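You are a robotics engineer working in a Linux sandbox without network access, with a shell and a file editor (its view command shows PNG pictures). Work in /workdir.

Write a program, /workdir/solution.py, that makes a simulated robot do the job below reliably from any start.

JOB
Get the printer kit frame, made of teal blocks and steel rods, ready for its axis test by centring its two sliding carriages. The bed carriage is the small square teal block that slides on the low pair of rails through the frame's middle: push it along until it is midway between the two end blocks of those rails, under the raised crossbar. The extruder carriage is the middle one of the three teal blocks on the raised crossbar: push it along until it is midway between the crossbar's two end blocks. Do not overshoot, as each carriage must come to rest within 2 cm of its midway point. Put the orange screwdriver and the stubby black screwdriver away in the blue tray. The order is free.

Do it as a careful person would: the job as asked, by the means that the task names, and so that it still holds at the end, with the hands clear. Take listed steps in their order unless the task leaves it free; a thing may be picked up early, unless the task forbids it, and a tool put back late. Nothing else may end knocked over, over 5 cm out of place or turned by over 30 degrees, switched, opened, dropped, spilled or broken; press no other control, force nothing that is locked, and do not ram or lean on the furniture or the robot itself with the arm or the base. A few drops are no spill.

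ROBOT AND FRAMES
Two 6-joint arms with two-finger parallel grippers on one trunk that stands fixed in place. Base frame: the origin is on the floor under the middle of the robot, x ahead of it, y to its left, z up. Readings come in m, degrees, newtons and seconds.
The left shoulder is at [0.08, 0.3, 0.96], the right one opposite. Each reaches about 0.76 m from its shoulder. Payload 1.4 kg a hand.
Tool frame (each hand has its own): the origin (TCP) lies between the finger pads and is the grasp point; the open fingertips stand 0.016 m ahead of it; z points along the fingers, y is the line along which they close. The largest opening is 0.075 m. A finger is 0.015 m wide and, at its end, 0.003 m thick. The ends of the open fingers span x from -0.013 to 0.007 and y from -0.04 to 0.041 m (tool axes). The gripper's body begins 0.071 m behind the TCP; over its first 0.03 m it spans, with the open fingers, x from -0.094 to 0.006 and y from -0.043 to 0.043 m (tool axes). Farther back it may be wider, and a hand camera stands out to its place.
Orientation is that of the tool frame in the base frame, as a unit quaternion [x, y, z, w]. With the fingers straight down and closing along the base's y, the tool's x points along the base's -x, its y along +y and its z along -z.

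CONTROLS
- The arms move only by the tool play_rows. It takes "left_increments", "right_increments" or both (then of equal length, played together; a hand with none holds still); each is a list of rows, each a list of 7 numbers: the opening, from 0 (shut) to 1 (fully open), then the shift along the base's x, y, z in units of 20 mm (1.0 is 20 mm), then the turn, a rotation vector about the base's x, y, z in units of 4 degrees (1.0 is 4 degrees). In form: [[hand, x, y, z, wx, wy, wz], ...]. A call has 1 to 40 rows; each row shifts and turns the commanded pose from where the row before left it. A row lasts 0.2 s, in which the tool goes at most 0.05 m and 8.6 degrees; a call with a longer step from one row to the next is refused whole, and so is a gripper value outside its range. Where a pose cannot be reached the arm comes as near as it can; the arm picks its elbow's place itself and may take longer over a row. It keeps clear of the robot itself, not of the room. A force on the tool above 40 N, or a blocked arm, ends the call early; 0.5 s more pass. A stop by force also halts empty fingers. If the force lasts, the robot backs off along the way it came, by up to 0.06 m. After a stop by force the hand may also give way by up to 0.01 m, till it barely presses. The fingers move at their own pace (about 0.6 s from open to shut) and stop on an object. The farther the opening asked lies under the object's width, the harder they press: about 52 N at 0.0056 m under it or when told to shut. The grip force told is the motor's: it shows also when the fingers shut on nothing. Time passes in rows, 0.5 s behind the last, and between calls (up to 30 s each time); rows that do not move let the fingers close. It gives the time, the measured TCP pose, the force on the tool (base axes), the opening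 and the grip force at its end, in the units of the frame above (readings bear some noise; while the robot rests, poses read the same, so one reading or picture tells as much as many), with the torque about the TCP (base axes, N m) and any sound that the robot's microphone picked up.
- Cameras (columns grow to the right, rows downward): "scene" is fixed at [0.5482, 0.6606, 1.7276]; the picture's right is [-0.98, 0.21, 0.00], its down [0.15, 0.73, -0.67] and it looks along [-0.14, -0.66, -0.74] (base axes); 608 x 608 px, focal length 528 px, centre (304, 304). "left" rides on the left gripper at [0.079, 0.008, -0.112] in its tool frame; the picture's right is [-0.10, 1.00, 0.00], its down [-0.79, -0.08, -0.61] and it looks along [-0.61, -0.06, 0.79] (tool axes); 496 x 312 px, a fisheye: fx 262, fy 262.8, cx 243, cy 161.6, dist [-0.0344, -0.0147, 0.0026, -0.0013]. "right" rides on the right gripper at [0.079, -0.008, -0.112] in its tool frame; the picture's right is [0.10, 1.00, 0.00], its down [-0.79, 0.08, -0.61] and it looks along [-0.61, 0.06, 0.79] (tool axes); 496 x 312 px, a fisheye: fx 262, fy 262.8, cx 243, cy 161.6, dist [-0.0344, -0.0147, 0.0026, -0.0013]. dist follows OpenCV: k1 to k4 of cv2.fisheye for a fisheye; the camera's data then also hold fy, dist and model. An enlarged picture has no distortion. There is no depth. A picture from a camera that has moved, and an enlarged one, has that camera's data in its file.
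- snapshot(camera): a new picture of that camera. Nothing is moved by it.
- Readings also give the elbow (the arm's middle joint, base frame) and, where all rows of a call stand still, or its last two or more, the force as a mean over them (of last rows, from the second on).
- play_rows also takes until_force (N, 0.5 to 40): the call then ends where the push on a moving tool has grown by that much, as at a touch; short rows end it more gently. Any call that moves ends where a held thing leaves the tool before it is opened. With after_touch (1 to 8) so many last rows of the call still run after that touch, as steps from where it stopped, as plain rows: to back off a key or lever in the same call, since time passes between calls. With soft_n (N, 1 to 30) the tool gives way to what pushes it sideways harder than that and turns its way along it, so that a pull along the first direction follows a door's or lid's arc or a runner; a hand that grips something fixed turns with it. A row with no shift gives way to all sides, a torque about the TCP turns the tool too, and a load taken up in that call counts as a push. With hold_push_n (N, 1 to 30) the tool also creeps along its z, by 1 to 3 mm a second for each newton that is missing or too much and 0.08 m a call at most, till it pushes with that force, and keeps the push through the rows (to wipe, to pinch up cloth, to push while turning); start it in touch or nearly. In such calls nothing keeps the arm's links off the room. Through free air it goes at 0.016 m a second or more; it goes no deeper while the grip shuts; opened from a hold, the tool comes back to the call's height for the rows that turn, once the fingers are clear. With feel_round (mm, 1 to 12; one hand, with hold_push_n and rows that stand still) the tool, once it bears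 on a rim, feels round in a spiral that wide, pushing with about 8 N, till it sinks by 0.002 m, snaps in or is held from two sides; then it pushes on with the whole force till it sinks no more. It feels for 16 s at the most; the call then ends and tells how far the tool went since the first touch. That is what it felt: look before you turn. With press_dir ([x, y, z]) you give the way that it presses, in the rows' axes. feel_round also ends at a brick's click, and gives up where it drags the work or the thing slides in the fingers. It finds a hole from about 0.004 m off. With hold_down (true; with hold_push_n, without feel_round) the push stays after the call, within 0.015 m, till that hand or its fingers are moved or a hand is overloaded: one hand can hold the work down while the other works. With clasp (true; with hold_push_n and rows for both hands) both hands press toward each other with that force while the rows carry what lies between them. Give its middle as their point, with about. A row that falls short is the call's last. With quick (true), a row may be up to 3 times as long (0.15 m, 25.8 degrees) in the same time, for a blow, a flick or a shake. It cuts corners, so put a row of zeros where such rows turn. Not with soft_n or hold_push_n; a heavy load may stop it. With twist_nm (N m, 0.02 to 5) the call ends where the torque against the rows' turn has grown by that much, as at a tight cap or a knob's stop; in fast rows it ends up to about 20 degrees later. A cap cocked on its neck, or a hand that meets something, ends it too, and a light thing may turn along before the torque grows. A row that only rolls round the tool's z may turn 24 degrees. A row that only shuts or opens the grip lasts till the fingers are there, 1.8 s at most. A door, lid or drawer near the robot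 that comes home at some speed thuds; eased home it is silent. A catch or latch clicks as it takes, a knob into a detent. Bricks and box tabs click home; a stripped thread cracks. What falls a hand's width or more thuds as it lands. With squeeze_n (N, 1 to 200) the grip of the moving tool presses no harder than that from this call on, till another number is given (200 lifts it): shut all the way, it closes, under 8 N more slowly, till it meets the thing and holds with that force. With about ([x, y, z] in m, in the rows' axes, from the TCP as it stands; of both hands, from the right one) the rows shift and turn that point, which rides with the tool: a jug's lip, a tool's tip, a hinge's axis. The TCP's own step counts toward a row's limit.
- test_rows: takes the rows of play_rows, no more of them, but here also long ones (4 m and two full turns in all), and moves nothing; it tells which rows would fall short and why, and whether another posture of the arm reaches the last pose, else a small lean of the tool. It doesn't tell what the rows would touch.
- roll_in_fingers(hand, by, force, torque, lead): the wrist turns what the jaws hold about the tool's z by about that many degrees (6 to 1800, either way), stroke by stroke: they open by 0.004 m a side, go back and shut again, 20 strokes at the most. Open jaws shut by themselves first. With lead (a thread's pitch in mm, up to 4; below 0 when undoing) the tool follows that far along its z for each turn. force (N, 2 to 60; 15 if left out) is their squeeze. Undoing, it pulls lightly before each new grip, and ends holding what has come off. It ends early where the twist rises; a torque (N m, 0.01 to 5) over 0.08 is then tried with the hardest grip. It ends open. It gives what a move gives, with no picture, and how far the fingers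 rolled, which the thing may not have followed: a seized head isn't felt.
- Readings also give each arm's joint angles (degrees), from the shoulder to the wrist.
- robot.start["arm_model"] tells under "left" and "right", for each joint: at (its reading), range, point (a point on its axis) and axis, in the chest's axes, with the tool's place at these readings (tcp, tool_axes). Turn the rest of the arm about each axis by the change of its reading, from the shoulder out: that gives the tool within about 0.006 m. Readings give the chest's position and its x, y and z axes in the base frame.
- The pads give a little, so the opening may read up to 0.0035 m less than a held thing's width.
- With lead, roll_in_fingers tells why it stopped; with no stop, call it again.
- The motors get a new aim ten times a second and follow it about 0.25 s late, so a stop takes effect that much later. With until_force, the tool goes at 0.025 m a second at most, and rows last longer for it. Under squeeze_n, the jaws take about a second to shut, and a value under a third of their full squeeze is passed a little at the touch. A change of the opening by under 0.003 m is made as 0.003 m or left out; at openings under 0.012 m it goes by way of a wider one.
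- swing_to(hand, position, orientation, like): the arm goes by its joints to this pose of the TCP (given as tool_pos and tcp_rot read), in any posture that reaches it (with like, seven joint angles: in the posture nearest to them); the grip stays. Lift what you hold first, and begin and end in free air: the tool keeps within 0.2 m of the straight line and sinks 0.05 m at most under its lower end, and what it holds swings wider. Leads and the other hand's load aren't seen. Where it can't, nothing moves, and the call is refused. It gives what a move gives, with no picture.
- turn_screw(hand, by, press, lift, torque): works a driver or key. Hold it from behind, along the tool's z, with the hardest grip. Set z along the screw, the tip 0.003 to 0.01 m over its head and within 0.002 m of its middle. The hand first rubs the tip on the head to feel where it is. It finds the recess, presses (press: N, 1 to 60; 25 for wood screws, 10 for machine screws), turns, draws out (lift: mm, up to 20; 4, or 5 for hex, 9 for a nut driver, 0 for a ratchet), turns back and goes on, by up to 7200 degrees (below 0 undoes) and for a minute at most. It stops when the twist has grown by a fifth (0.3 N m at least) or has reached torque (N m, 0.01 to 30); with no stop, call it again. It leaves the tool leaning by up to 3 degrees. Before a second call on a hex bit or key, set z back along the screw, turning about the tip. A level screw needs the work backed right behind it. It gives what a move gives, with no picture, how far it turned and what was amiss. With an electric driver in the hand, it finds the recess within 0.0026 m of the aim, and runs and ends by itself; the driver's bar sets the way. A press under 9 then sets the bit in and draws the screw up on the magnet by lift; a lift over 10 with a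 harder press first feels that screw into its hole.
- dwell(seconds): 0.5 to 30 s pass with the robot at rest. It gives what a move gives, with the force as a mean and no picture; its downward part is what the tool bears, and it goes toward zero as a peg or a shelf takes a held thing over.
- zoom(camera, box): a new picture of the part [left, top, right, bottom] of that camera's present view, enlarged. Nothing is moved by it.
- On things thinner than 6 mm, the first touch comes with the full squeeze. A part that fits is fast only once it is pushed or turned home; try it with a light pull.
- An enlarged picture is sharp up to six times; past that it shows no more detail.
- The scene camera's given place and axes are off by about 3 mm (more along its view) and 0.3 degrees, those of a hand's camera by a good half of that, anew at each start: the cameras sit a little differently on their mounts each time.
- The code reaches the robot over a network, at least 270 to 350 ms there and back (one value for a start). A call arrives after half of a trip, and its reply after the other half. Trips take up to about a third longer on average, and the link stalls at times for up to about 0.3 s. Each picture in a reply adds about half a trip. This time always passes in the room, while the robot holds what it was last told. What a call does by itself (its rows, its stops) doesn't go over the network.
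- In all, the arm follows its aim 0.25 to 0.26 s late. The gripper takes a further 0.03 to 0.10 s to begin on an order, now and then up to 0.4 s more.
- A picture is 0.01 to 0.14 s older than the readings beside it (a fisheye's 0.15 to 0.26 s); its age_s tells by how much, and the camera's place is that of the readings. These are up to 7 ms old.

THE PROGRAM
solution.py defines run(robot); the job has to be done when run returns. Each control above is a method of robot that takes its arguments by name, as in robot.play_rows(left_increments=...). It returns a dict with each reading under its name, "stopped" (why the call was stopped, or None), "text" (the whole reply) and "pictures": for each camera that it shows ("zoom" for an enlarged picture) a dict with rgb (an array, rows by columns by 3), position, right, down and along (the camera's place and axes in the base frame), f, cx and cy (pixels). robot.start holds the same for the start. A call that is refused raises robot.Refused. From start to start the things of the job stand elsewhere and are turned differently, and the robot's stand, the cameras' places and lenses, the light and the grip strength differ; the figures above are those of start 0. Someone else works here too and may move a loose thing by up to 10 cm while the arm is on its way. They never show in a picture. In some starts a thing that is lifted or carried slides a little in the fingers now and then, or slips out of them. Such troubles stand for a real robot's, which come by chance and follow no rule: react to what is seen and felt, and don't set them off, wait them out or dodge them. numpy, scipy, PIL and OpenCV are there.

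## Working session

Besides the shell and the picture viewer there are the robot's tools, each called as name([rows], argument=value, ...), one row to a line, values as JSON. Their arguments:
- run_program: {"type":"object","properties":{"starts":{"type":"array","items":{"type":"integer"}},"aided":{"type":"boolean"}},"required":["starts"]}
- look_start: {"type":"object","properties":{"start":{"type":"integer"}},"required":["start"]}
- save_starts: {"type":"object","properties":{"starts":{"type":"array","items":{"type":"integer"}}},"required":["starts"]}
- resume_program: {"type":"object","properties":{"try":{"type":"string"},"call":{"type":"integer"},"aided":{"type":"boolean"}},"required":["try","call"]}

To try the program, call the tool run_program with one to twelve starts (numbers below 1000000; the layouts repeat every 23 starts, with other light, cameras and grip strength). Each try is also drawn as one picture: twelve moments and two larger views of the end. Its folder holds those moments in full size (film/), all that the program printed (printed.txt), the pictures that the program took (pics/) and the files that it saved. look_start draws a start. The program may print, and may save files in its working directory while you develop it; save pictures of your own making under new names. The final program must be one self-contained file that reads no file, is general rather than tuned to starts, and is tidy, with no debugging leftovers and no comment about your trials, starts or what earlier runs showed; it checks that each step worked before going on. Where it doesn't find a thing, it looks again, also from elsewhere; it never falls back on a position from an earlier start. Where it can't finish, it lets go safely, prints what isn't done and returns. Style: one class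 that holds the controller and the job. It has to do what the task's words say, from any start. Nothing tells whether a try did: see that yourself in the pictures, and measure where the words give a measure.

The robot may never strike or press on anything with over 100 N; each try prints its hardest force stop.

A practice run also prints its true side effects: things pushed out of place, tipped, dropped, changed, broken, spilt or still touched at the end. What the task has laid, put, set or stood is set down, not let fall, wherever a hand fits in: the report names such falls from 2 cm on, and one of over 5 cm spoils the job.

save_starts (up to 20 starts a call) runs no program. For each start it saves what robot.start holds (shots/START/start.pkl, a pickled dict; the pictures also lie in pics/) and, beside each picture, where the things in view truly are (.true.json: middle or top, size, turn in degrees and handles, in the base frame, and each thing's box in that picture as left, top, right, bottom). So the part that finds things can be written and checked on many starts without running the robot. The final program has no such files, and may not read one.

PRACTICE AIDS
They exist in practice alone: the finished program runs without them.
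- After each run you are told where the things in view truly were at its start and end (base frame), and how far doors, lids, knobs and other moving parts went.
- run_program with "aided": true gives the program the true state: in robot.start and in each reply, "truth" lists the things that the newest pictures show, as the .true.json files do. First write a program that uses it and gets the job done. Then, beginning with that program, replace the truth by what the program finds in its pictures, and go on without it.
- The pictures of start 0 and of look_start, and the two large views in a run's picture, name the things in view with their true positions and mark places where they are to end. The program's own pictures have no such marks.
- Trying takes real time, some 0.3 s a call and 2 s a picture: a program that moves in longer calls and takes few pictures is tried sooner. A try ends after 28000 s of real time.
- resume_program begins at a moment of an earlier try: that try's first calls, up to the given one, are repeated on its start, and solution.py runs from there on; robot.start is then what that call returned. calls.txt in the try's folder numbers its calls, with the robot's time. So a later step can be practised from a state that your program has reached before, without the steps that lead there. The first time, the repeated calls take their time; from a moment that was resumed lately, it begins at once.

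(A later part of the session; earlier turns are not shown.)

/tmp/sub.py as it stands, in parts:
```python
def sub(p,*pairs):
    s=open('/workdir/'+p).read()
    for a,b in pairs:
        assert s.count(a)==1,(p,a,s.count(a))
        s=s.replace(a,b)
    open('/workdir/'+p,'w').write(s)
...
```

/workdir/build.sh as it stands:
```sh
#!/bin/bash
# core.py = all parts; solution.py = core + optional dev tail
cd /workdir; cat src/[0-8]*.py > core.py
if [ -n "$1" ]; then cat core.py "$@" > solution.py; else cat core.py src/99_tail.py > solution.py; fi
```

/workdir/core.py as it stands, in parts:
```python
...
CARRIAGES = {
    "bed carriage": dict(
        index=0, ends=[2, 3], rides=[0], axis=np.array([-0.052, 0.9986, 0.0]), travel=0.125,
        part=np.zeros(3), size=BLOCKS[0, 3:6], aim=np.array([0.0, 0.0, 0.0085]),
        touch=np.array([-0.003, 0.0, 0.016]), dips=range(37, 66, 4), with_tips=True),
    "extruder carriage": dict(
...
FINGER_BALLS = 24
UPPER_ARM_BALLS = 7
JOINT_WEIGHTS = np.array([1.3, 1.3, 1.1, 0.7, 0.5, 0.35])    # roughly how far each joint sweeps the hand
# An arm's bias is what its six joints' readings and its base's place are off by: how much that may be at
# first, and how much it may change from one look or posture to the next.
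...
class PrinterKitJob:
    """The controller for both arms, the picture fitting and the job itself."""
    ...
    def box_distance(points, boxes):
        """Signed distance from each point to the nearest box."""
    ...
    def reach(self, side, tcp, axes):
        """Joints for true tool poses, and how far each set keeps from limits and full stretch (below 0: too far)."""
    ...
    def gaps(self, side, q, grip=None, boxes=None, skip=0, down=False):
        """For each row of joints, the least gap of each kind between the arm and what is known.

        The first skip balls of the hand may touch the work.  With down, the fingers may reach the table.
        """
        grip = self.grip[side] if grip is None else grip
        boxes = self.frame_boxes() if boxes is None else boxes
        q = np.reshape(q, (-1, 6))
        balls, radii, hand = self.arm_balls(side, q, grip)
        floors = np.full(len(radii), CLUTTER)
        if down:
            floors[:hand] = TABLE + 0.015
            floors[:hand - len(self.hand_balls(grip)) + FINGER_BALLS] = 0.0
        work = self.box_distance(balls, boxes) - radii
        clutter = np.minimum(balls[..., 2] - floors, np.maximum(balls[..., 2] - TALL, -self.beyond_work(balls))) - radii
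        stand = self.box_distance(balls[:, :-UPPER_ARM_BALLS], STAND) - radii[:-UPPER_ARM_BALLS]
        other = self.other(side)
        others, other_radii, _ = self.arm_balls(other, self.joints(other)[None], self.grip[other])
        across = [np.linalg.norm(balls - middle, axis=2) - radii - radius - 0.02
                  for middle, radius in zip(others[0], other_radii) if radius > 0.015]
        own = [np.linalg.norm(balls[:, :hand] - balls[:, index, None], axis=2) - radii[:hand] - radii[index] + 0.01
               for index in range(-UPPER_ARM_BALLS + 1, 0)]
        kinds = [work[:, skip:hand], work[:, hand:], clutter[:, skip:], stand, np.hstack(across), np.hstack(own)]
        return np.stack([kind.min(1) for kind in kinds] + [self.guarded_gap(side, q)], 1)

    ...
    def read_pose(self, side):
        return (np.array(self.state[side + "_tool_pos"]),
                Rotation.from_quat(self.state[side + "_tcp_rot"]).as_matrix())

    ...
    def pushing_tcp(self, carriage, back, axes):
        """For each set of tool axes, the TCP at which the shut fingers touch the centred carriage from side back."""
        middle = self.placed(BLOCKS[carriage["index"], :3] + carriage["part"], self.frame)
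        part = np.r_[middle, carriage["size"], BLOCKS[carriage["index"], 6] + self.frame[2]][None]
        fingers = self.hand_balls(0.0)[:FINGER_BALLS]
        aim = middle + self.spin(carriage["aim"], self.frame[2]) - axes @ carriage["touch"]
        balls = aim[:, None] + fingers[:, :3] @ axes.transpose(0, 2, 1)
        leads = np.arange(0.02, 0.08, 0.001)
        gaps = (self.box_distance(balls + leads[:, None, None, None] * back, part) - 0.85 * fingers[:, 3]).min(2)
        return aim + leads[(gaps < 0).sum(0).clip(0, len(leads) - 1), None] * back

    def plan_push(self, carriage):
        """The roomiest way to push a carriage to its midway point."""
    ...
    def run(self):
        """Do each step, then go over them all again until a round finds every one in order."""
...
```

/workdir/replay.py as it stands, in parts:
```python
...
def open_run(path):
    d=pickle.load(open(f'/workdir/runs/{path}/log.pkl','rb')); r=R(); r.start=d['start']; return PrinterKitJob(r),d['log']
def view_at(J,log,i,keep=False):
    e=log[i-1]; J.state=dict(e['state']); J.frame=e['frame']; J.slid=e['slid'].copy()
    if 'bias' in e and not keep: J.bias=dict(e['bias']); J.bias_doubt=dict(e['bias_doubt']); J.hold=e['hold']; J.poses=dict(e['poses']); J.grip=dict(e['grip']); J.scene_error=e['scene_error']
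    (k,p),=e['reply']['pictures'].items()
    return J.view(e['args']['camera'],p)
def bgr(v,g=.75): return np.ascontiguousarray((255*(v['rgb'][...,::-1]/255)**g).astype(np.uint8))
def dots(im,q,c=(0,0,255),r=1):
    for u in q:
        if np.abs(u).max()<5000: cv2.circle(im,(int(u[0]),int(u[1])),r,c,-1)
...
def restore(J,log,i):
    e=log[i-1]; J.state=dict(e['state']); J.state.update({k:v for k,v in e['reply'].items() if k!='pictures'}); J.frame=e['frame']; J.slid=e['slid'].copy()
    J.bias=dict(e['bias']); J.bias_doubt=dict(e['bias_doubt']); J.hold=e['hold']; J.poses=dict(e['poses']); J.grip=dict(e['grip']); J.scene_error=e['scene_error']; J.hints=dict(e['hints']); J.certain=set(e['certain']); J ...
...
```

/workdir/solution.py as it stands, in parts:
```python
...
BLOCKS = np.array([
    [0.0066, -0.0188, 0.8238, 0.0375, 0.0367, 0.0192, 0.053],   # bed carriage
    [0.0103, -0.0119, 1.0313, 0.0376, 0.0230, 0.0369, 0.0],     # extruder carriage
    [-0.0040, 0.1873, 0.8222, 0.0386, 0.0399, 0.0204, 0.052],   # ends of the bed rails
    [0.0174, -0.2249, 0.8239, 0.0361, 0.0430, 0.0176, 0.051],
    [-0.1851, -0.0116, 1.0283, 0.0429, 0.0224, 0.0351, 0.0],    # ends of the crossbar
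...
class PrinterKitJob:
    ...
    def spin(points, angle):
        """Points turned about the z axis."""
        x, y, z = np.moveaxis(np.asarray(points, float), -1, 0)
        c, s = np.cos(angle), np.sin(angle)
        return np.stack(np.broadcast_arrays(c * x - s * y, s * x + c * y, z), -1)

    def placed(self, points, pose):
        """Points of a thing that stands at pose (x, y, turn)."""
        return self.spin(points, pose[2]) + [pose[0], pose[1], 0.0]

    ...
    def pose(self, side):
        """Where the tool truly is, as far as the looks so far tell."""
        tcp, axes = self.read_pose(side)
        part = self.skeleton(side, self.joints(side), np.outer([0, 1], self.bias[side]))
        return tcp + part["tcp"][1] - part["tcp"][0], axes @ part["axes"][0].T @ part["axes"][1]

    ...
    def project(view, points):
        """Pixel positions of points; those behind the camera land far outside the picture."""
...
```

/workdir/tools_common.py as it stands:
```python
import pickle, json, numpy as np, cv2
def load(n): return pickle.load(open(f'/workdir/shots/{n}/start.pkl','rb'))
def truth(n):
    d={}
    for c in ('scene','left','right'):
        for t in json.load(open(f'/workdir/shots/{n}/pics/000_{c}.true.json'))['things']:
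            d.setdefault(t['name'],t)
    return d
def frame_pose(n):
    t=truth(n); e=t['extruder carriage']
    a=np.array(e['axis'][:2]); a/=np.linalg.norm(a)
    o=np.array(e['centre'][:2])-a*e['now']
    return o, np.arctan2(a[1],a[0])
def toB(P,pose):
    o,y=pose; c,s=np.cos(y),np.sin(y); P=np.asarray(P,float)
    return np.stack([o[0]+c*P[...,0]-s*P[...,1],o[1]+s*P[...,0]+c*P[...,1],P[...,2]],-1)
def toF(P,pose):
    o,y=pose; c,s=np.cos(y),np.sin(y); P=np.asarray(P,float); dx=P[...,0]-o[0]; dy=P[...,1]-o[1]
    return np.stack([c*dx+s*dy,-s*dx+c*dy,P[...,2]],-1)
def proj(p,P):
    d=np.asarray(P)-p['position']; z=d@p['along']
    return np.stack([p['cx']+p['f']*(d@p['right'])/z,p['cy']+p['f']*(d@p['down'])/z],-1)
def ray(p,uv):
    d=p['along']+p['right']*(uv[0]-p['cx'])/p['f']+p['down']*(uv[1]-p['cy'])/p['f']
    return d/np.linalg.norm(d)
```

```bash
cd /workdir && cat dev_log.py dev_resume.py; cat runs/031_start1008/pics/006_zoom.json | cut -c1-700
```

```text
# ---- development only
import pickle, time
np.set_printoptions(suppress=True, precision=4, linewidth=170)
LOG = []
class Logged:
    def __init__(self, robot, job):
        self._r = robot; self.start = robot.start; self.Refused = robot.Refused; self.job = job
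    def __getattr__(self, name):
        f = getattr(self._r, name)
        def call(**k):
            r = f(**k)
            j = self.job[0]
            LOG.append(dict(call=name, args=k, reply=r, state=dict(j.state), frame=j.frame, slid=j.slid.copy(),
                            bias=dict(j.bias), bias_doubt=dict(j.bias_doubt), hold=j.hold, poses=dict(j.poses), grip=dict(j.grip), scene_error=j.scene_error, hints=dict(j.hints), certain=set(j.certain), decoys=list(j.decoys)))
            if r.get("stopped"): print("   STOP", len(LOG), r["stopped"])
            return r
        return call
def make(robot, cls):
    box = []; j = cls(Logged(robot, box)); box.append(j); return j
def dump(robot):
    pickle.dump(dict(start=robot.start, log=LOG), open("log.pkl", "wb"))

_run = run
def run(robot):
    start = dict(robot.start)
    start.setdefault("arm_model", {'left': {'at': [-0.27, 26.7, 0.0, 93.07, 60.39, 90.21, -0.29], 'range': [[-148.0, 173.0], [-88.0, 118.0], [0.0, 0.0], [2.0, 175.0], [-88.0, 88.0], [2.0, 178.0], [-118.0, 118.0]], 'point': [[0.06, 0.3, -0.0409], [0.08, 0.3001, 0.0], [0.08, 0.3001, 0.0], [0.1986, 0.3006, 0.2358], [0.4411, 0.3018, 0.1663], [0.4804, 0.302, 0.0922], [0.4408, 0.3019, 0.057]], 'axis': [[0.0, 0.0, -1.0], [-0.0047, 1.0, 0.0], [0.0, 0.0, 0.0], [-0.0047, 1.0, 0.0], [-0.0047, 1.0, 0.0], [1.0, 0.0047, -0.0029], [0.0029, -0.0037, 1.0]], 'slides': [False, False, False, False, False, False, False], 'tcp': [0.3964, 0.3024, -0.0739], 'tool_axes': [[-1.0, 0.0004, 0.0029], [0.0004, 1.0, 0.0037], [-0.0029, 0.0037, -1.0]]}, 'right': {'at': [-0.24, 26.75, 0.0, 93.33, 59.78, 89.66, -0.28], 'range': [[-148.0, 173.0], [-88.0, 118.0], [0.0, 0.0], [2.0, 175.0], [-88.0, 88.0], [2.0, 178.0], [-118.0, 118.0]], 'point': [[0.06, -0.3, -0.0409], [0.08, -0.3001, 0.0], [0.08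, -0.3001, 0.0], [0.1988, -0.3006, 0.2357], [0.4409, -0.3016, 0.1648], [0.4806, -0.3017, 0.0909], [0.4412, -0.3014, 0.0555]], 'axis': [[0.0, 0.0, 1.0], [0.0042, 1.0, 0.0], [0.0, 0.0, 0.0], [0.0042, 1.0, 0.0], [0.0042, 1.0, 0.0], [-1.0, 0.0042, -0.0023], [0.0024, 0.006, -1.0]], 'slides': [False, False, False, False, False, False, False], 'tcp': [0.3975, -0.3006, -0.0756], 'tool_axes': [[-1.0, -0.0008, -0.0024], [-0.0008, 1.0, 0.006], [0.0024, 0.006, -1.0]]}})
    start["pictures"] = robot.snapshot(camera="scene")["pictures"]
    robot.start = start
    _run(robot)
{"position": [0.0638, -0.2945, 1.7993], "right": [0.7401, -0.6724, 0.0], "down": [-0.5347, -0.5885, -0.6064], "along": [0.4078, 0.4488, -0.7951], "f": 1383.6, "cx": 19.3, "cy": 270.7, "age_s": 0.027}
```

```bash
cd /workdir && export OMP_NUM_THREADS=1 && cat > /tmp/t1008.py <<'E'
import sys,time,pickle,json,resource,faulthandler,tracemalloc
faulthandler.enable(); faulthandler.dump_traceback_later(200,exit=True)
sys.path.insert(0,'/workdir')
from core import *
from PIL import Image
D='/workdir/runs/031_start1008/pics/'
def pic(n):
    d=json.load(open(D+n+'.json')); d['rgb']=np.array(Image.open(D+n+'.png').convert('RGB')); return d
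class Done(Exception): pass
class Fake:
    class Refused(Exception): pass
    def __init__(s): s.start=pickle.load(open('/workdir/shots/1008/start.pkl','rb')); s.n=0
    def tick(s,w):
        s.n+=1; print(s.n,w,'cpu %.1f'%time.process_time(),'peak MB',resource.getrusage(resource.RUSAGE_SELF).ru_maxrss//1024,flush=True)
        if s.n>6: raise Done
    def snapshot(s,camera): s.tick('snap'); return dict(pictures={camera:pic('001_scene')})
    def zoom(s,camera,box): s.tick('zoom %s'%box); return dict(pictures={'zoom':pic('006_zoom')})
    def play_rows(s,**k):
        side='left' if 'left_increments' in k else 'right'; rows=np.array(k[side+'_increments']); s.tick('play %s %d'%(side,len(rows)))
        p,A=J.read_pose(side)
        for r in rows: p=p+r[1:4]*.02; A=Rotation.from_rotvec(r[4:]*4,degrees=True).as_matrix()@A
        q=J.reach(side,p,A)[0][0]+rng.normal(0,.006,6); arm=J.arms[side]
        return {'stopped':None,side+'_tool_pos':p,side+'_tcp_rot':Rotation.from_matrix(A).as_quat(),side+'_joint angles':np.insert(np.degrees(q)*arm['signs']+arm['zero'],2,0)}
rng=np.random.default_rng(int(sys.argv[1]))
J=PrinterKitJob(Fake())
try: J.run()
except Done: print('frame',J.frame,'slid',J.slid)
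E
for s in 0 1; do python3 /tmp/t1008.py $s 2>&1 | tail -14; done
```

```text
1 snap cpu 0.4 peak MB 83
2 play left 19 cpu 3.3 peak MB 157
3 play right 23 cpu 3.6 peak MB 157
4 zoom [295, 178, 578, 461] cpu 3.7 peak MB 157
5 play left 2 cpu 6.1 peak MB 1190
6 play left 33 cpu 6.6 peak MB 1190
7 snap cpu 6.6 peak MB 1190
frame [0.70501622 0.07061334 0.78118098] slid [0.07498242 0.09974079]
1 snap cpu 0.3 peak MB 83
2 play left 19 cpu 3.3 peak MB 157
3 play right 23 cpu 3.7 peak MB 157
4 zoom [295, 178, 578, 461] cpu 3.7 peak MB 157
5 play left 2 cpu 6.2 peak MB 1194
6 play left 32 cpu 6.6 peak MB 1194
7 snap cpu 6.6 peak MB 1194
frame [0.70501622 0.07061334 0.78118098] slid [0.07498242 0.09974079]
```

```bash
cd /workdir && export OMP_NUM_THREADS=1 && sed -i 's/ table_cells likeliest_square'"'"'/ table_cells'"'"'/' /tmp/tmem.py && python3 /tmp/tmem.py 030_start317 030_start301 2>&1 | tail -12 | cut -c1-600; cat /tmp/sub.py
```

```text
030_start317 left [0.679 0.026 0.844] 0.1175 t 2.2
030_start317 left [0.7   0.081 1.025] 0.14232 t 0.3
030_start301 right [ 0.5   -0.465  0.842] 0.13856 t 3.6
030_start301 right [ 0.557 -0.436  1.02 ] 0.13239 t 0.3
{'plan_push': 1084, 'pushing_tcp': 1083, 'carry': 452, 'gaps': 451, 'locate_frame': 58, 'find_tool': 58, 'vantage': 44, 'rough_errors': 36, 'plan_berth': 19, 'plan_grasp': 18, 'best_grasps': 18, 'tray_berths': 14, 'route': 14, 'search_route': 14, 'grasps': 8, 'find_tray': 3, 'table_cells': 0}
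def sub(p,*pairs):
    s=open('/workdir/'+p).read()
    for a,b in pairs:
        assert s.count(a)==1,(p,a,s.count(a))
        s=s.replace(a,b)
    open('/workdir/'+p,'w').write(s)
def between(p,a,b,new):
    s=open('/workdir/'+p).read(); i=s.index(a); j=s.index(b,i+1) if b else len(s)
    open('/workdir/'+p,'w').write(s[:i]+new+s[j:])
```

```bash
cd /workdir && export OMP_NUM_THREADS=1 && cp core.py /tmp/core_old.py && python3 - <<'E'
import sys; sys.path.insert(0,'/tmp')
from sub import *
sub('src/60_push.py',("""        gaps = (self.box_distance(balls + leads[:, None, None, None] * back, part) - 0.85 * fingers[:, 3]).min(2)
        return aim + leads[(gaps < 0).sum(0).clip(0, len(leads) - 1), None] * back
""","""        touches = sum((self.box_distance(balls + lead * back, part) < 0.85 * fingers[:, 3]).any(1) for lead in leads)
        return aim + leads[touches.clip(0, len(leads) - 1), None] * back
"""))
sub('src/30_motion.py',("""        q = np.reshape(q, (-1, 6))
        balls, radii, hand""","""        q = np.reshape(q, (-1, 6))
        if len(q) > BATCH:
            return np.vstack([self.gaps(side, q[first:first + BATCH], grip, boxes, skip, down)
                              for first in range(0, len(q), BATCH)])
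        balls, radii, hand"""))
sub('src/00_head.py',("""UPPER_ARM_BALLS = 7
""","""UPPER_ARM_BALLS = 7
BATCH = 400                 # postures that are checked for gaps at once, which bounds the memory needed
"""))
E
./build.sh && python3 /tmp/tmem.py 030_start317 030_start301 2>&1 | tail -12 | cut -c1-600; python3 /tmp/t1008.py 0 | tail -4
cat > /tmp/tsame.py <<'E'
import sys; sys.path.insert(0,'/workdir'); sys.path.insert(0,'/tmp')
from replay import *
import core_old
for run in ('030_start317','030_start314'):
    J,log=open_run(run); K=core_old.PrinterKitJob(J.robot); restore(J,log,5); restore(K,log,5)
    q=np.random.default_rng(1).uniform(-1,2,(2500,6))
    print('gaps same',np.allclose(J.gaps('left',q,skip=12,down=True),K.gaps('left',q,skip=12,down=True),atol=1e-12))
    for c in CARRIAGES.values():
        a,b=J.plan_push(c),K.plan_push(c); print('plan same',all(np.all(a[k]==b[k]) for k in a))
E
python3 /tmp/tsame.py; ls runs/031_start1005/pics | grep png | tr '\n' ' ' | cut -c1-420
```

```text
030_start317 left [0.679 0.026 0.844] 0.1175 t 1.2
030_start317 left [0.7   0.081 1.025] 0.14232 t 0.3
030_start301 right [ 0.5   -0.465  0.842] 0.13856 t 3.1
030_start301 right [ 0.557 -0.436  1.02 ] 0.13239 t 0.2
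{'locate_frame': 58, 'find_tool': 58, 'rough_errors': 36, 'plan_push': 23, 'pushing_tcp': 22, 'carry': 19, 'gaps': 18, 'plan_berth': 18, 'plan_grasp': 16, 'best_grasps': 16, 'vantage': 16, 'tray_berths': 14, 'route': 14, 'search_route': 14, 'grasps': 8, 'find_tray': 3, 'table_cells': 0}
5 play left 2 cpu 5.3 peak MB 157
6 play left 33 cpu 5.8 peak MB 157
7 snap cpu 5.8 peak MB 157
frame [0.70501622 0.07061334 0.78118098] slid [0.07498242 0.09974079]
gaps same True
plan same True
plan same True
gaps same True
plan same True
plan same True
000_left.png 000_right.png 000_scene.png 001_scene.png 005_zoom.png 010_right.png 013_right.png 025_zoom.png 030_right.png 034_right.png 047_zoom.png 053_right.png 058_right.png 064_zoom.png 065_right.png 068_zoom.png 070_zoom.png 071_right.png 074_zoom.png 075_right.png 082_zoom.png 083_zoom.png 087_right.png 090_right.png 094_zoom.png 096_zoom.png 098_zoom.png 101_zoom.png 107_zoom.png 108_scene.png 109_zoom.png 11
```

```bash
cd /workdir && cp solution.py /tmp/solution_final_v2.py && ./build.sh dev_log.py dev_trace.py dev_resume.py && grep -c BATCH solution.py && python3 - <<'E'
import cv2,numpy as np
D='/workdir/runs/031_start1005/pics/'
ims=[cv2.imread(D+n+'.png') for n in ('013_right','034_right','058_right')]
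z=[cv2.resize(cv2.imread(D+n+'.png'),(496,496)) for n in ('005_zoom','025_zoom','064_zoom')]
cv2.imwrite('/tmp/a.png',np.vstack([np.hstack(ims),np.hstack(z)]))
E
```

```text
4
```

View /tmp/a.png

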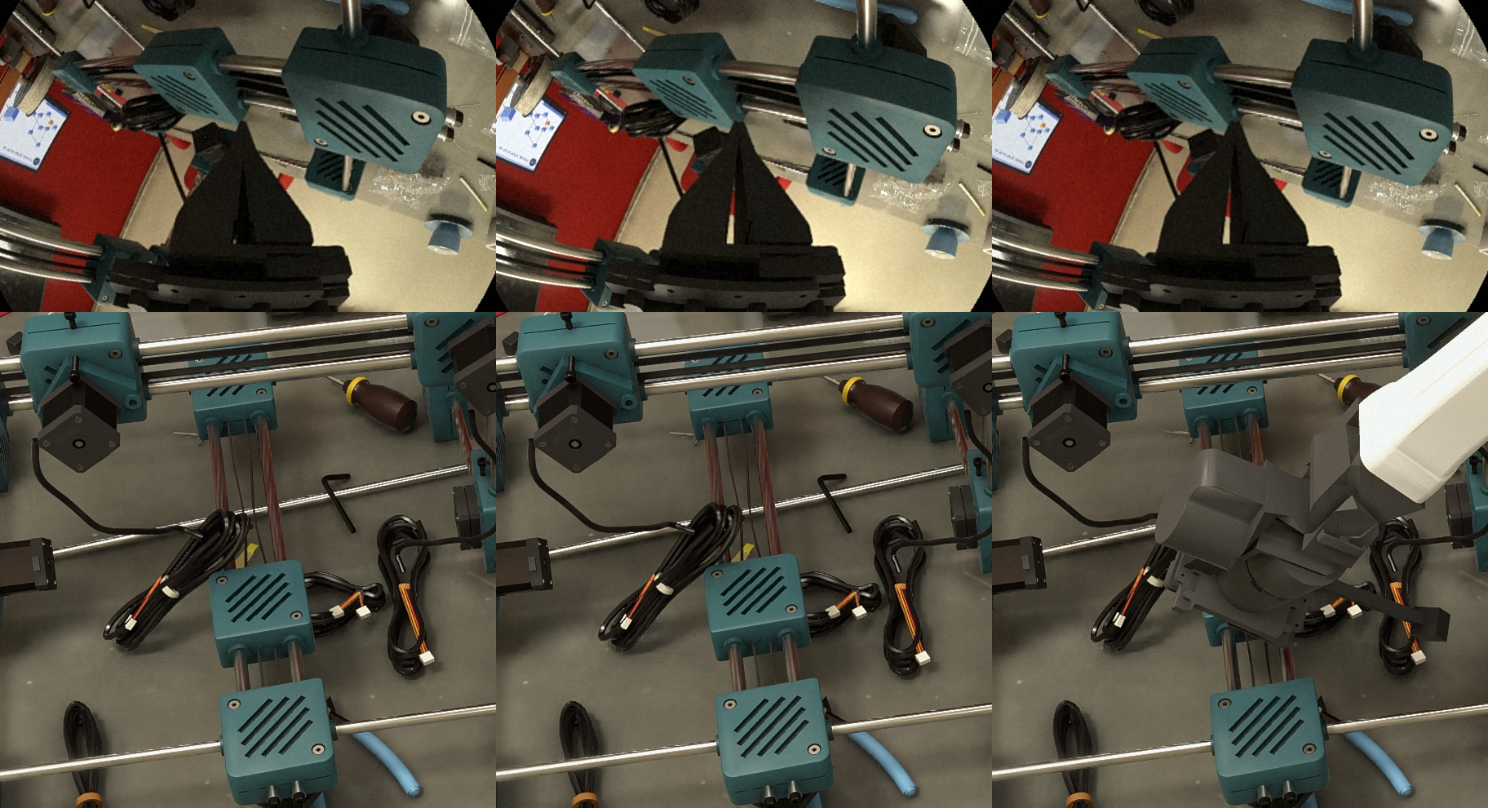

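resume_program(try="031_start1005", call=4)

```text
start 1005: the program ran to its end; ended at 311 s after 145 calls; force stops 0; side effects: none; picture: runs/033_start1005/film.png
truly, at the start (base frame, m): black stubby screwdriver middle [0.28, -0.539, 0.753], turned -90.0 degrees; finished parts tray middle [0.337, -0.062, 0.754], turned -29.0 degrees; orange screwdriver middle [0.28, -0.389, 0.748], turned -90.0 degrees; bed carriage middle [0.555, -0.439, 0.824], slid to -0.075 (shut -0.125, open 0.12); extruder carriage middle [0.652, -0.494, 1.031], slid to 0.1 (shut -0.085, open 0.115); gantry motor lead middle [0.386, -0.479, 0.867]; tape lock middle [0.315, -0.821, 0.754], slid to 0.0 (shut 0.0, open 0.007); tape measure middle [0.311, -0.854, 0.754], turned -162.0 degrees; tape hook middle [0.305, -0.876, 0.754], slid to -0.0 (shut 0.0, open 0.5); maroon nut driver middle [0.45, -0.772, 0.758], turned -46.0 degrees; gantry cable bundle middle [0.439, -0.507, 0.75], turned -94.0 degrees; plate cleaner spray trigger middle [0.7, 0.36, 0.92], turned to -0.0 degrees (shut 0.0, open 20.0); large hex key middle [0.477, -0.638, 0.743], turned -70.0 degrees; sponge middle [0.565, 0.565, 0.756]; feed key middle [0.332, -0.921, 0.771], slid to -0.0 (shut 0.0, open 0.002); guide book cover middle [0.687, 0.148, 0.767], turned to -0.0 degrees (shut 0.0, open 175.0)
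truly, at the end (base frame, m): black stubby screwdriver middle [0.364, -0.079, 0.757], turned 37.0 degrees; finished parts tray middle [0.337, -0.061, 0.754], turned -29.0 degrees; orange screwdriver middle [0.346, -0.057, 0.752], turned 14.0 degrees; bed carriage middle [0.559, -0.514, 0.824], slid to 0.0007 (shut -0.125, open 0.12); extruder carriage middle [0.562, -0.494, 1.029], slid to 0.0105 (shut -0.085, open 0.115); gantry motor lead middle [0.386, -0.478, 0.866]; tape lock middle [0.315, -0.821, 0.754], slid to 0.0 (shut 0.0, open 0.007); gantry cable bundle middle [0.439, -0.507, 0.75], turned -94.0 degrees; tape measure middle [0.311, -0.854, 0.754], turned -162.0 degrees
truly, parts that move: bed carriage slides from -125 (shut) to 120 (open) mm: -75 at the start, -75 to 0.7 on the way, 0.7 at the end; extruder carriage slides from -85 (shut) to 115 (open) mm: 100 at the start, 10.5 to 100 on the way, 10.5 at the end; tape lock slides from 0 (shut) to 7 (open) mm: 0 at the start, 0 to 0 on the way, 0 at the end; tape hook slides from 0 (shut) to 500 (open) mm: -0 at the start, -0 to -0 on the way, -0 at the end; plate cleaner spray trigger turns from 0 (shut) to 20 (open) degrees: -0 at the start, -0 to -0 on the way, -0 at the end; feed key slides from 0 (shut) to 2 (open) mm: -0 at the start, -0 to -0 on the way, -0 at the end; guide book cover turns from 0 (shut) to 175 (open) degrees: -0 at the start, -0 to -0 on the way, -0 at the end; heat key slides from 0 (shut) to 2 (open) mm: -0 at the start, -0 to -0 on the way, -0 at the end
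Both carriages are centred and both screwdrivers lie in the blue tray.
```

```bash
cd /workdir && head -32 runs/033_start1005/trace.txt | cut -c1-170; cat /tmp/tpp.py; for r in runs/028_* runs/029_* runs/030_*; do grep -l "force on the tool passed" $r/trace.txt; done
```

```text
  2 gauge s 0 True [75, 90] -> [75, 90] 145/167 d0.0[-1, 0, 0] sd[2, 2, 3] slid[75, 89]+-[1.6, 1.1]
  2 PUSH 0 right
  3 grip r 0.0 0 39.0
  4 travel r [526, -353, 911] t 32
  5 sight r 161/216 d2.2[6, 1, 2] sd[1, 1, 1] slid[75, 90]+-[1.6, 2.6] sh[6, 1, 2] tw[-0.9, -1.8, 0.8]
  6   glide r [8, -10, -39] off [2, 1, 2] z 876 F [-5, 0, 1] 
  7   glide r [-2, -1, -2] off [2, 1, 0] z 874 F [-2, 0, 1] 
  8   glide r [-2, -1, 0] off [2, 0, 0] z 874 F [0, 0, 1] 
  9 sight r 133/195 d0.2[0, 2, 1] sd[1, 1, 1] slid[75, 89]+-[1.8, 2.2] sh[7, 3, 3] tw[-1.1, -1.9, 0.7]
 10   glide r [6, -12, -33] off [1, -2, 4] z 845 F [-2, 1, 2] 
 11   glide r [-1, 2, -4] off [0, -1, 2] z 844 F [0, 1, 2] 
 12   glide r [0, 1, -2] off [0, 0, 2] z 843 F [-6, -1, 3] 
 13   glide r [3, -49, 0] off [2, 14, 1] z 844 F [-5, 5, 4] 
 14 gauge s 0 False [55, 90] -> [55, 90] 93/111 d0.0[0, 0, 0] sd[2, 2, 3] slid[59, 89]+-[4.1, 1.1]
 15 gauge r 0 True [55, 90] -> [58, 90] 103/138 d0.2[0, 2, 0] sd[1, 1, 1] slid[58, 90]+-[2.5, 3.4]
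 16   glide r [2, -32, 0] off [2, -1, 0] z 845 F [-6, 4, 4] 
 17 gauge s 0 True [26, 90] -> [27, 90] 84/96 d0.0[0, 0, 0] sd[2, 3, 3] slid[27, 89]+-[4.0, 1.2]
 18   glide r [1, -15, 0] off [0, 1, 0] z 845 F [-4, 4, 4] 
 19 gauge s 0 True [14, 90] -> [14, 90] 81/92 d0.0[0, 0, 0] sd[2, 3, 3] slid[14, 89]+-[4.0, 1.2]
 20   glide r [1, -10, 0] off [1, 2, 0] z 845 F [-6, 5, 4] 
 21 gauge s 0 False [6, 90] -> [6, 90] 77/92 d0.0[0, 0, 0] sd[2, 3, 3] slid[7, 89]+-[4.0, 1.2]
 22 gauge r 0 True [6, 90] -> [6, 90] 89/127 d0.3[0, 1, 0] sd[1, 1, 1] slid[5, 90]+-[2.7, 12.0]
 23   glide r [0, -6, 0] off [0, -1, 0] z 845 F [-6, 5, 4] 
 24 gauge s 0 False [-1, 90] -> [-1, 90] 78/92 d0.0[0, 0, 0] sd[2, 3, 3] slid[0, 89]+-[4.0, 1.3]
 25 gauge r 0 True [-1, 90] -> [-2, 90] 87/129 d0.1[0, 0, 0] sd[1, 1, 1] slid[-3, 90]+-[2.8, 12.0]
 26   glide r [-2, 30, 0] off [1, -22, 0] z 845 F [2, -2, 2] 
 27   glide r [-19, 42, 65] off [-12, 6, -23] z 886 F [1, -2, -4] 
 28   glide r [12, -6, 23] off [0, 2, 2] z 911 F [2, -1, -1] 
 29 travel r [66, -568, 959] t 83
 30 gauge s 0 True [-2, 90] -> [0, 90] 141/160 d0.0[-1, 0, 0] sd[2, 2, 3] slid[0, 89]+-[1.8, 1.1]
 31 gauge s 1 True [0, 90] -> [0, 89] 284/309 d0.0[-1, 0, 1] sd[2, 2, 2] slid[0, 89]+-[1.6, 1.0]
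 31 PUSH 1 right
import sys,glob,os,re; sys.path.insert(0,'/workdir')
from replay import *
for d in sorted(glob.glob('/workdir/runs/029_*')):
    name=os.path.basename(d); J,log=open_run(name)
    tr=open(d+'/trace.txt').read().splitlines(); out=[]
    marks=[(int(l.split()[0]),l.split()[2],l.split()[3]) for l in tr if ' PUSH ' in l]
    for c,idx,s in marks:
        end=next(int(l.split()[0]) for l in tr if int(l.split()[0])>c+6 and ' travel ' in l)
        bends=[];st=0;zs=[]
        for i in range(c+3,end-2):
            e=log[i-1]
            if s+'_increments' not in e['args']: continue
            restore(J,log,i); q=J.joints(s); bends.append(q[2]-J.arms[s]['crank']); st+=('short by' in e['reply']['text']); zs.append(J.pose(s)[0][2])
        out.append(f'{idx}{s[0]} bend {min(bends):.2f} short {st} zmin {min(zs)*1000:.0f}')
    print(name,(J.frame*[1000,1000,57.3]).round(),' | '.join(out))
runs/030_start317/trace.txt
```

```bash
cd /workdir && cat > /tmp/probe.py <<'E'
def run(robot):
    s = robot.start
    for k, v in s.items():
        if k.startswith("right") or k in ("stopped", "text", "clock"):
            print(k, str(v)[:700])
E
cp /tmp/probe.py solution.py
```

```text
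(no output)
```

resume_program(try="031_start1005", call=14)

```text
start 1005: the program ran to its end; ended at 41 s after 0 calls; force stops 1, the hardest at 40 N; side effects: none; picture: runs/034_start1005/film.png
truly, at the start (base frame, m): black stubby screwdriver middle [0.28, -0.539, 0.753], turned -90.0 degrees; finished parts tray middle [0.337, -0.062, 0.754], turned -29.0 degrees; orange screwdriver middle [0.28, -0.389, 0.748], turned -90.0 degrees; bed carriage middle [0.555, -0.439, 0.824], slid to -0.075 (shut -0.125, open 0.12); extruder carriage middle [0.652, -0.494, 1.031], slid to 0.1 (shut -0.085, open 0.115); gantry motor lead middle [0.386, -0.479, 0.867]; tape lock middle [0.315, -0.821, 0.754], slid to 0.0 (shut 0.0, open 0.007); tape measure middle [0.311, -0.854, 0.754], turned -162.0 degrees; tape hook middle [0.305, -0.876, 0.754], slid to -0.0 (shut 0.0, open 0.5); maroon nut driver middle [0.45, -0.772, 0.758], turned -46.0 degrees; gantry cable bundle middle [0.439, -0.507, 0.75], turned -94.0 degrees; plate cleaner spray trigger middle [0.7, 0.36, 0.92], turned to -0.0 degrees (shut 0.0, open 20.0); large hex key middle [0.477, -0.638, 0.743], turned -70.0 degrees; sponge middle [0.565, 0.565, 0.756]; feed key middle [0.332, -0.921, 0.771], slid to -0.0 (shut 0.0, open 0.002); guide book cover middle [0.687, 0.148, 0.767], turned to -0.0 degrees (shut 0.0, open 175.0)
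truly, at the end (base frame, m): black stubby screwdriver middle [0.28, -0.539, 0.753], turned -90.0 degrees; finished parts tray middle [0.337, -0.062, 0.754], turned -29.0 degrees; orange screwdriver middle [0.28, -0.389, 0.748], turned -90.0 degrees; bed carriage middle [0.555, -0.446, 0.824], slid to -0.0679 (shut -0.125, open 0.12); extruder carriage middle [0.652, -0.494, 1.03], slid to 0.1 (shut -0.085, open 0.115); blue pliers middle [0.521, -0.35, 0.745], turned -90.0 degrees; pliers handle middle [0.483, -0.353, 0.745], turned to -0.0 degrees (shut 0.0, open 24.0); inner tension plunger middle [0.537, -0.266, 0.821], slid to 0.0 (shut 0.0, open 0.002); outer tension plunger middle [0.555, -0.265, 0.821], slid to 0.0 (shut 0.0, open 0.002); extruder cable bundle middle [0.624, -0.501, 0.813], turned -176.0 degrees; inner tension screw middle [0.536, -0.259, 0.821], turned to 0.0 degrees (shut 0.0, open 1080.0); outer tension screw middle [0.554, -0.258, 0.821], turned to 0.0 degrees (shut 0.0, open 1080.0); printer kit frame middle [0.561, -0.527, 1.002], turned -90.0 degrees; extruder lead middle [0.652, -0.467, 0.927]; lift cable bundle middle [0.503, -0.511, 0.75], turned -1.0 degrees; bed motor lead middle [0.624, -0.296, 0.75]
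truly, parts that move: bed carriage slides from -125 (shut) to 120 (open) mm: -75 at the start, -75 to -67.9 on the way, -67.9 at the end; extruder carriage slides from -85 (shut) to 115 (open) mm: 100 at the start, 100 to 100 on the way, 100 at the end; tape lock slides from 0 (shut) to 7 (open) mm: 0 at the start, 0 to 0 on the way, 0 at the end; tape hook slides from 0 (shut) to 500 (open) mm: -0 at the start, -0 to -0 on the way, -0 at the end; plate cleaner spray trigger turns from 0 (shut) to 20 (open) degrees: -0 at the start, -0 to -0 on the way, -0 at the end; feed key slides from 0 (shut) to 2 (open) mm: -0 at the start, -0 to -0 on the way, -0 at the end; guide book cover turns from 0 (shut) to 175 (open) degrees: -0 at the start, -0 to -0 on the way, -0 at the end; heat key slides from 0 (shut) to 2 (open) mm: -0 at the start, -0 to -0 on the way, -0 at the end
stopped stopped in row 7 (right hand): the force on the tool passed its limit at 40 N (the readings are from after the stop); the commanded pose is now the measured one
text clock: 40.5
left_tool_pos: [0.0605, 0.5577, 0.9499]
left_tcp_rot: [0.708, -0.707, -0.003, -0.002]
left_ft_force: [-0.1, 1.0, 0.3]
left_torque: [-0.01, 0.02, 0.0]
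left_opening: 0.075
left_grip_force: 0.0
left_joint angles: [-89.9, 6.5, 0.0, 104.5, 68.6, 90.1, 0.2]
left_elbow: [0.0601, 0.3501, 1.222]
right_tool_pos: [0.5463, -0.3926, 0.8435]
right_tcp_rot: [0.144, 0.916, -0.243, 0.284]
right_ft_force: [-0.1, -0.2, 1.2]
right_torque: [-0.07, 0.02, -0.03]
right_opening: 0.0
right_grip_force: 0.0
right_joint angles: [-1.3, 38.1, 0.0, 93.1, 16.1, 121.1, 7.1]
right_elbow: [0.243, -0.3039, 1.168]
right joints allow a turn about the tool's z of: [110.0, -130.0]
chest position: [0.0001, -0.0002, 0.959
clock 40.5
right_tool_pos [0.5463, -0.3926, 0.8435]
right_tcp_rot [0.144, 0.916, -0.243, 0.284]
right_ft_force [-0.1, -0.2, 1.2]
right_torque [-0.07, 0.02, -0.03]
right_opening 0.0
right_grip_force 0.0
right_joint angles [-1.3, 38.1, 0.0, 93.1, 16.1, 121.1, 7.1]
right_elbow [0.243, -0.3039, 1.168]
right joints allow a turn about the tool's z of [110.0, -130.0]
```

resume_program(try="031_start1005", call=13)

```text
start 1005: the program ran to its end; ended at 39 s after 0 calls; force stops 0; side effects: kit frame is still touched; picture: runs/035_start1005/film.png
truly, at the start (base frame, m): black stubby screwdriver middle [0.28, -0.539, 0.753], turned -90.0 degrees; finished parts tray middle [0.337, -0.062, 0.754], turned -29.0 degrees; orange screwdriver middle [0.28, -0.389, 0.748], turned -90.0 degrees; bed carriage middle [0.555, -0.439, 0.824], slid to -0.075 (shut -0.125, open 0.12); extruder carriage middle [0.652, -0.494, 1.031], slid to 0.1 (shut -0.085, open 0.115); gantry motor lead middle [0.386, -0.479, 0.867]; tape lock middle [0.315, -0.821, 0.754], slid to 0.0 (shut 0.0, open 0.007); tape measure middle [0.311, -0.854, 0.754], turned -162.0 degrees; tape hook middle [0.305, -0.876, 0.754], slid to -0.0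 (shut 0.0, open 0.5); maroon nut driver middle [0.45, -0.772, 0.758], turned -46.0 degrees; gantry cable bundle middle [0.439, -0.507, 0.75], turned -94.0 degrees; plate cleaner spray trigger middle [0.7, 0.36, 0.92], turned to -0.0 degrees (shut 0.0, open 20.0); large hex key middle [0.477, -0.638, 0.743], turned -70.0 degrees; sponge middle [0.565, 0.565, 0.756]; feed key middle [0.332, -0.921, 0.771], slid to -0.0 (shut 0.0, open 0.002); guide book cover middle [0.687, 0.148, 0.767], turned to -0.0 degrees (shut 0.0, open 175.0)
truly, at the end (base frame, m): black stubby screwdriver middle [0.28, -0.539, 0.753], turned -90.0 degrees; finished parts tray middle [0.337, -0.062, 0.754], turned -29.0 degrees; orange screwdriver middle [0.28, -0.389, 0.748], turned -90.0 degrees; bed carriage middle [0.555, -0.439, 0.824], slid to -0.075 (shut -0.125, open 0.12); extruder carriage middle [0.652, -0.494, 1.031], slid to 0.1 (shut -0.085, open 0.115); blue pliers middle [0.521, -0.35, 0.745], turned -90.0 degrees; inner tension plunger middle [0.537, -0.266, 0.821], slid to -0.0 (shut 0.0, open 0.002); outer tension plunger middle [0.555, -0.265, 0.821], slid to -0.0 (shut 0.0, open 0.002); pliers handle middle [0.483, -0.353, 0.745], turned to -0.0 degrees (shut 0.0, open 24.0); inner tension screw middle [0.536, -0.259, 0.821], turned to -0.0 degrees (shut 0.0, open 1080.0); outer tension screw middle [0.554, -0.258, 0.821], turned to -0.0 degrees (shut 0.0, open 1080.0); extruder cable bundle middle [0.622, -0.497, 0.812], turned 180.0 degrees; bed motor lead middle [0.624, -0.296, 0.75]; printer kit frame middle [0.561, -0.527, 1.002], turned -90.0 degrees; extruder lead middle [0.651, -0.465, 0.926]; lift cable bundle middle [0.503, -0.511, 0.75], turned -1.0 degrees
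truly, parts that move: bed carriage slides from -125 (shut) to 120 (open) mm: -75 at the start, -75 to -75 on the way, -75 at the end; extruder carriage slides from -85 (shut) to 115 (open) mm: 100 at the start, 100 to 100 on the way, 100 at the end; tape lock slides from 0 (shut) to 7 (open) mm: 0 at the start, 0 to 0 on the way, 0 at the end; tape hook slides from 0 (shut) to 500 (open) mm: -0 at the start, -0 to -0 on the way, -0 at the end; plate cleaner spray trigger turns from 0 (shut) to 20 (open) degrees: -0 at the start, -0 to -0 on the way, -0 at the end; feed key slides from 0 (shut) to 2 (open) mm: -0 at the start, -0 to -0 on the way, -0 at the end; guide book cover turns from 0 (shut) to 175 (open) degrees: -0 at the start, -0 to -0 on the way, -0 at the end; heat key slides from 0 (shut) to 2 (open) mm: -0 at the start, -0 to -0 on the way, -0 at the end
stopped None
text clock: 38.4
left_tool_pos: [0.0604, 0.5577, 0.9499]
left_tcp_rot: [0.708, -0.707, -0.002, -0.002]
left_ft_force: [0.1, -1.0, -0.3]
left_torque: [0.01, 0.04, 0.03]
left_opening: 0.075
left_grip_force: 0.0
left_joint angles: [-89.9, 6.5, 0.0, 104.5, 68.6, 90.0, 0.2]
left_elbow: [0.0601, 0.3501, 1.222]
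right_tool_pos: [0.5438, -0.376, 0.8406]
right_tcp_rot: [0.146, 0.915, -0.251, 0.28]
right_ft_force: [-0.1, 1.9, 4.4]
right_torque: [-0.05, -0.02, -0.04]
right_opening: 0.0
right_grip_force: 42.3
right_joint angles: [1.1, 38.6, 0.0, 92.8, 17.7, 123.2, 9.7]
right_elbow: [0.245, -0.2969, 1.166]
right joints allow a turn about the tool's z of: [110.0, -130.0]
chest position: [0.0, -0.0001, 0.9599]
c
clock 38.4
right_tool_pos [0.5438, -0.376, 0.8406]
right_tcp_rot [0.146, 0.915, -0.251, 0.28]
right_ft_force [-0.1, 1.9, 4.4]
right_torque [-0.05, -0.02, -0.04]
right_opening 0.0
right_grip_force 42.3
right_joint angles [1.1, 38.6, 0.0, 92.8, 17.7, 123.2, 9.7]
right_elbow [0.245, -0.2969, 1.166]
right joints allow a turn about the tool's z of [110.0, -130.0]
```

```bash
cd /workdir && export OMP_NUM_THREADS=1 && cp /tmp/solution_final_v2.py solution.py && cat > /tmp/ttips.py <<'E'
import sys,glob,os; sys.path.insert(0,'/workdir')
from replay import *
def corners(J,tcp,axes):
    P=tcp+np.array([[.007,0,.016],[-.008,0,.016]])@axes.T
    c=J.placed(BLOCKS[0,:3],J.frame); L=J.spin(P-c,-J.frame[2]-.052)
    return L[np.argsort(L[:,2])]*1000
for d in sorted(glob.glob('/workdir/runs/030_*')+glob.glob('/workdir/runs/029_*')+glob.glob('/workdir/runs/033_*')):
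    name=os.path.basename(d); J,log=open_run(name)
    tr=open(d+'/trace.txt').read().splitlines()
    c,s=[(int(l.split()[0]),l.split()[3]) for l in tr if ' PUSH 0' in l][0]
    first=next(int(l.split()[0]) for l in tr if int(l.split()[0])>c+4 and ' gauge ' in l)
    restore(J,log,first-2); tcp,axes=J.pose(s); L=corners(J,tcp,axes); F=J.state[s+'_ft_force']
    A=J.spin(axes.T,-J.frame[2]-.052)
    print(name[4:],s[0],'yaw %.0f'%np.degrees(J.frame[2]),'low',L[0,[0,2]].round(),'high',L[1,[0,2]].round(),'x',A[0].round(2),'z',A[2].round(2),F,log[first-2]['reply'][s+'_ft_force'])
J.state['right_tool_pos']=[0.5438,-0.376,0.8406]; J.state['right_tcp_rot']=[0.146,0.915,-0.251,0.28]; J.state['right_joint angles']=[1.1,38.6,0,92.8,17.7,123.2,9.7]
print('jam',corners(J,*J.pose('right')).round(1).tolist())
v=view_at(J,log,9); im=cv2.resize(bgr(v,.6),None,fx=3,fy=3,interpolation=cv2.INTER_CUBIC)
c=J.placed(BLOCKS[0,:3],J.frame)
for u,col in ((-.017,(0,0,255)),(.017,(0,255,0))):
    P=c+J.spin(np.array([[u,y,0] for y in np.arange(.115,.165,.005)]),J.frame[2]+.052); dots(im,3*J.project(v,P),col,3)
cv2.imwrite('/tmp/a.png',im[:700,300:1400])
E
python3 /tmp/ttips.py 2>&1 | cut -c1-170
```

```text
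start277 l yaw 45 low [-9.  9.] high [4. 9.] x [-0.9  -0.44 -0.  ] z [ 0.32 -0.63 -0.71] [-4.9, 1.2, 0.5] [-8.5, 4.7, 0.5]
start278 r yaw 0 low [-4.  3.] high [ 7. 13.] x [-0.77  0.16 -0.62] z [ 0.45 -0.55 -0.7 ] [3.4, 1.0, 3.7] [-0.6, 3.1, 2.1]
start279 l yaw 45 low [5. 9.] high [-8.  9.] x [-0.89 -0.45  0.  ] z [ 0.32 -0.64 -0.7 ] [-5.1, 1.7, 0.9] [-11.6, 5.0, 2.7]
start280 l yaw 45 low [-10.   8.] high [4. 8.] x [-0.89 -0.45 -0.  ] z [ 0.32 -0.63 -0.71] [-5.2, 0.3, 2.0] [-8.2, 4.1, 1.5]
start283 r yaw 0 low [-8.  2.] high [ 4. 12.] x [-0.77  0.16 -0.61] z [ 0.44 -0.56 -0.7 ] [-3.5, 0.4, -0.1] [-9.2, 4.4, 2.6]
start284 l yaw 45 low [ 5. 10.] high [-8. 10.] x [-0.9  -0.44  0.  ] z [ 0.31 -0.64 -0.7 ] [-0.7, -0.2, 0.9] [-8.5, 4.6, 2.3]
start285 r yaw -0 low [-7.  4.] high [ 4. 13.] x [-0.77  0.16 -0.62] z [ 0.45 -0.55 -0.71] [-3.8, 1.2, 2.4] [-8.2, 3.7, 4.0]
start290 r yaw -0 low [-6.  3.] high [ 5. 12.] x [-0.77  0.16 -0.62] z [ 0.45 -0.55 -0.71] [-0.4, 0.3, 2.4] [-5.8, 5.3, 3.5]
start292 r yaw 0 low [-6.  4.] high [ 6. 14.] x [-0.77  0.16 -0.62] z [ 0.45 -0.56 -0.7 ] [2.1, 1.0, 1.6] [-3.5, 2.2, 1.0]
start293 r yaw 0 low [-6.  3.] high [ 6. 12.] x [-0.77  0.16 -0.62] z [ 0.45 -0.55 -0.7 ] [3.5, 0.1, 2.9] [-0.3, 3.7, 1.6]
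start297 r yaw 0 low [-8.  4.] high [ 3. 13.] x [-0.77  0.16 -0.61] z [ 0.44 -0.56 -0.7 ] [-10.3, -0.8, 0.4] [-7.5, 1.8, 1.9]
start298 l yaw 45 low [5. 9.] high [-8.  9.] x [-0.9  -0.44  0.  ] z [ 0.31 -0.64 -0.7 ] [-8.1, 2.1, 2.1] [-9.2, 5.6, 2.5]
start300 l yaw 45 low [-8. 10.] high [ 5. 10.] x [-0.9  -0.44 -0.  ] z [ 0.31 -0.64 -0.7 ] [-4.4, 1.0, 2.0] [-8.2, 4.0, 2.6]
start301 r yaw 0 low [-3.  4.] high [ 8. 13.] x [-0.76  0.16 -0.63] z [ 0.46 -0.55 -0.7 ] [-1.9, 0.9, 1.1] [-4.6, 4.6, 2.8]
start302 l yaw 45 low [-8.  8.] high [5. 8.] x [-0.9  -0.45 -0.  ] z [ 0.32 -0.63 -0.71] [-5.8, 1.1, 1.5] [-12.4, 5.7, 0.5]
start303 l yaw 45 low [4. 8.] high [-9.  9.] x [-0.9  -0.44  0.  ] z [ 0.31 -0.64 -0.71] [-5.2, 1.3, -1.3] [-12.5, 5.5, 1.7]
start307 l yaw 45 low [4. 8.] high [-9.  8.] x [-0.86 -0.5   0.01] z [ 0.35 -0.61 -0.71] [-4.9, 2.8, 1.3] [-8.5, 4.5, 1.8]
start310 l yaw 45 low [-8.  2.] high [ 3. 11.] x [-0.76  0.22 -0.61] z [ 0.39 -0.59 -0.71] [-8.0, 1.3, 1.4] [-8.7, 4.2, 2.5]
start311 l yaw 45 low [-7. 11.] high [ 6. 11.] x [-0.9  -0.44 -0.  ] z [ 0.31 -0.64 -0.7 ] [0.9, 0.4, 1.2] [-8.6, 5.2, 1.7]
start314 l yaw 45 low [-8.  9.] high [5. 9.] x [-0.9  -0.44 -0.  ] z [ 0.31 -0.63 -0.71] [-5.8, 0.8, 0.7] [-13.4, 5.8, 1.3]
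start317 l yaw 45 low [-10.   9.] high [4. 9.] x [-0.9  -0.43 -0.  ] z [ 0.31 -0.64 -0.71] [-3.1, 1.5, 2.0] [-7.5, 4.4, 0.7]
start321 l yaw 45 low [-8. 10.] high [ 5. 10.] x [-0.86 -0.5  -0.  ] z [ 0.33 -0.57 -0.75] [-2.1, 0.7, 0.3] [-8.6, 4.9, 1.6]
start1005 r yaw 0 low [-7.  4.] high [ 4. 13.] x [-0.77  0.16 -0.61] z [ 0.44 -0.55 -0.71] [-5.9, -0.6, 3.1] [-4.6, 4.9, 3.9]
jam [[-6.6, 131.2, 3.9], [5.0, 128.8, 13.2]]
```

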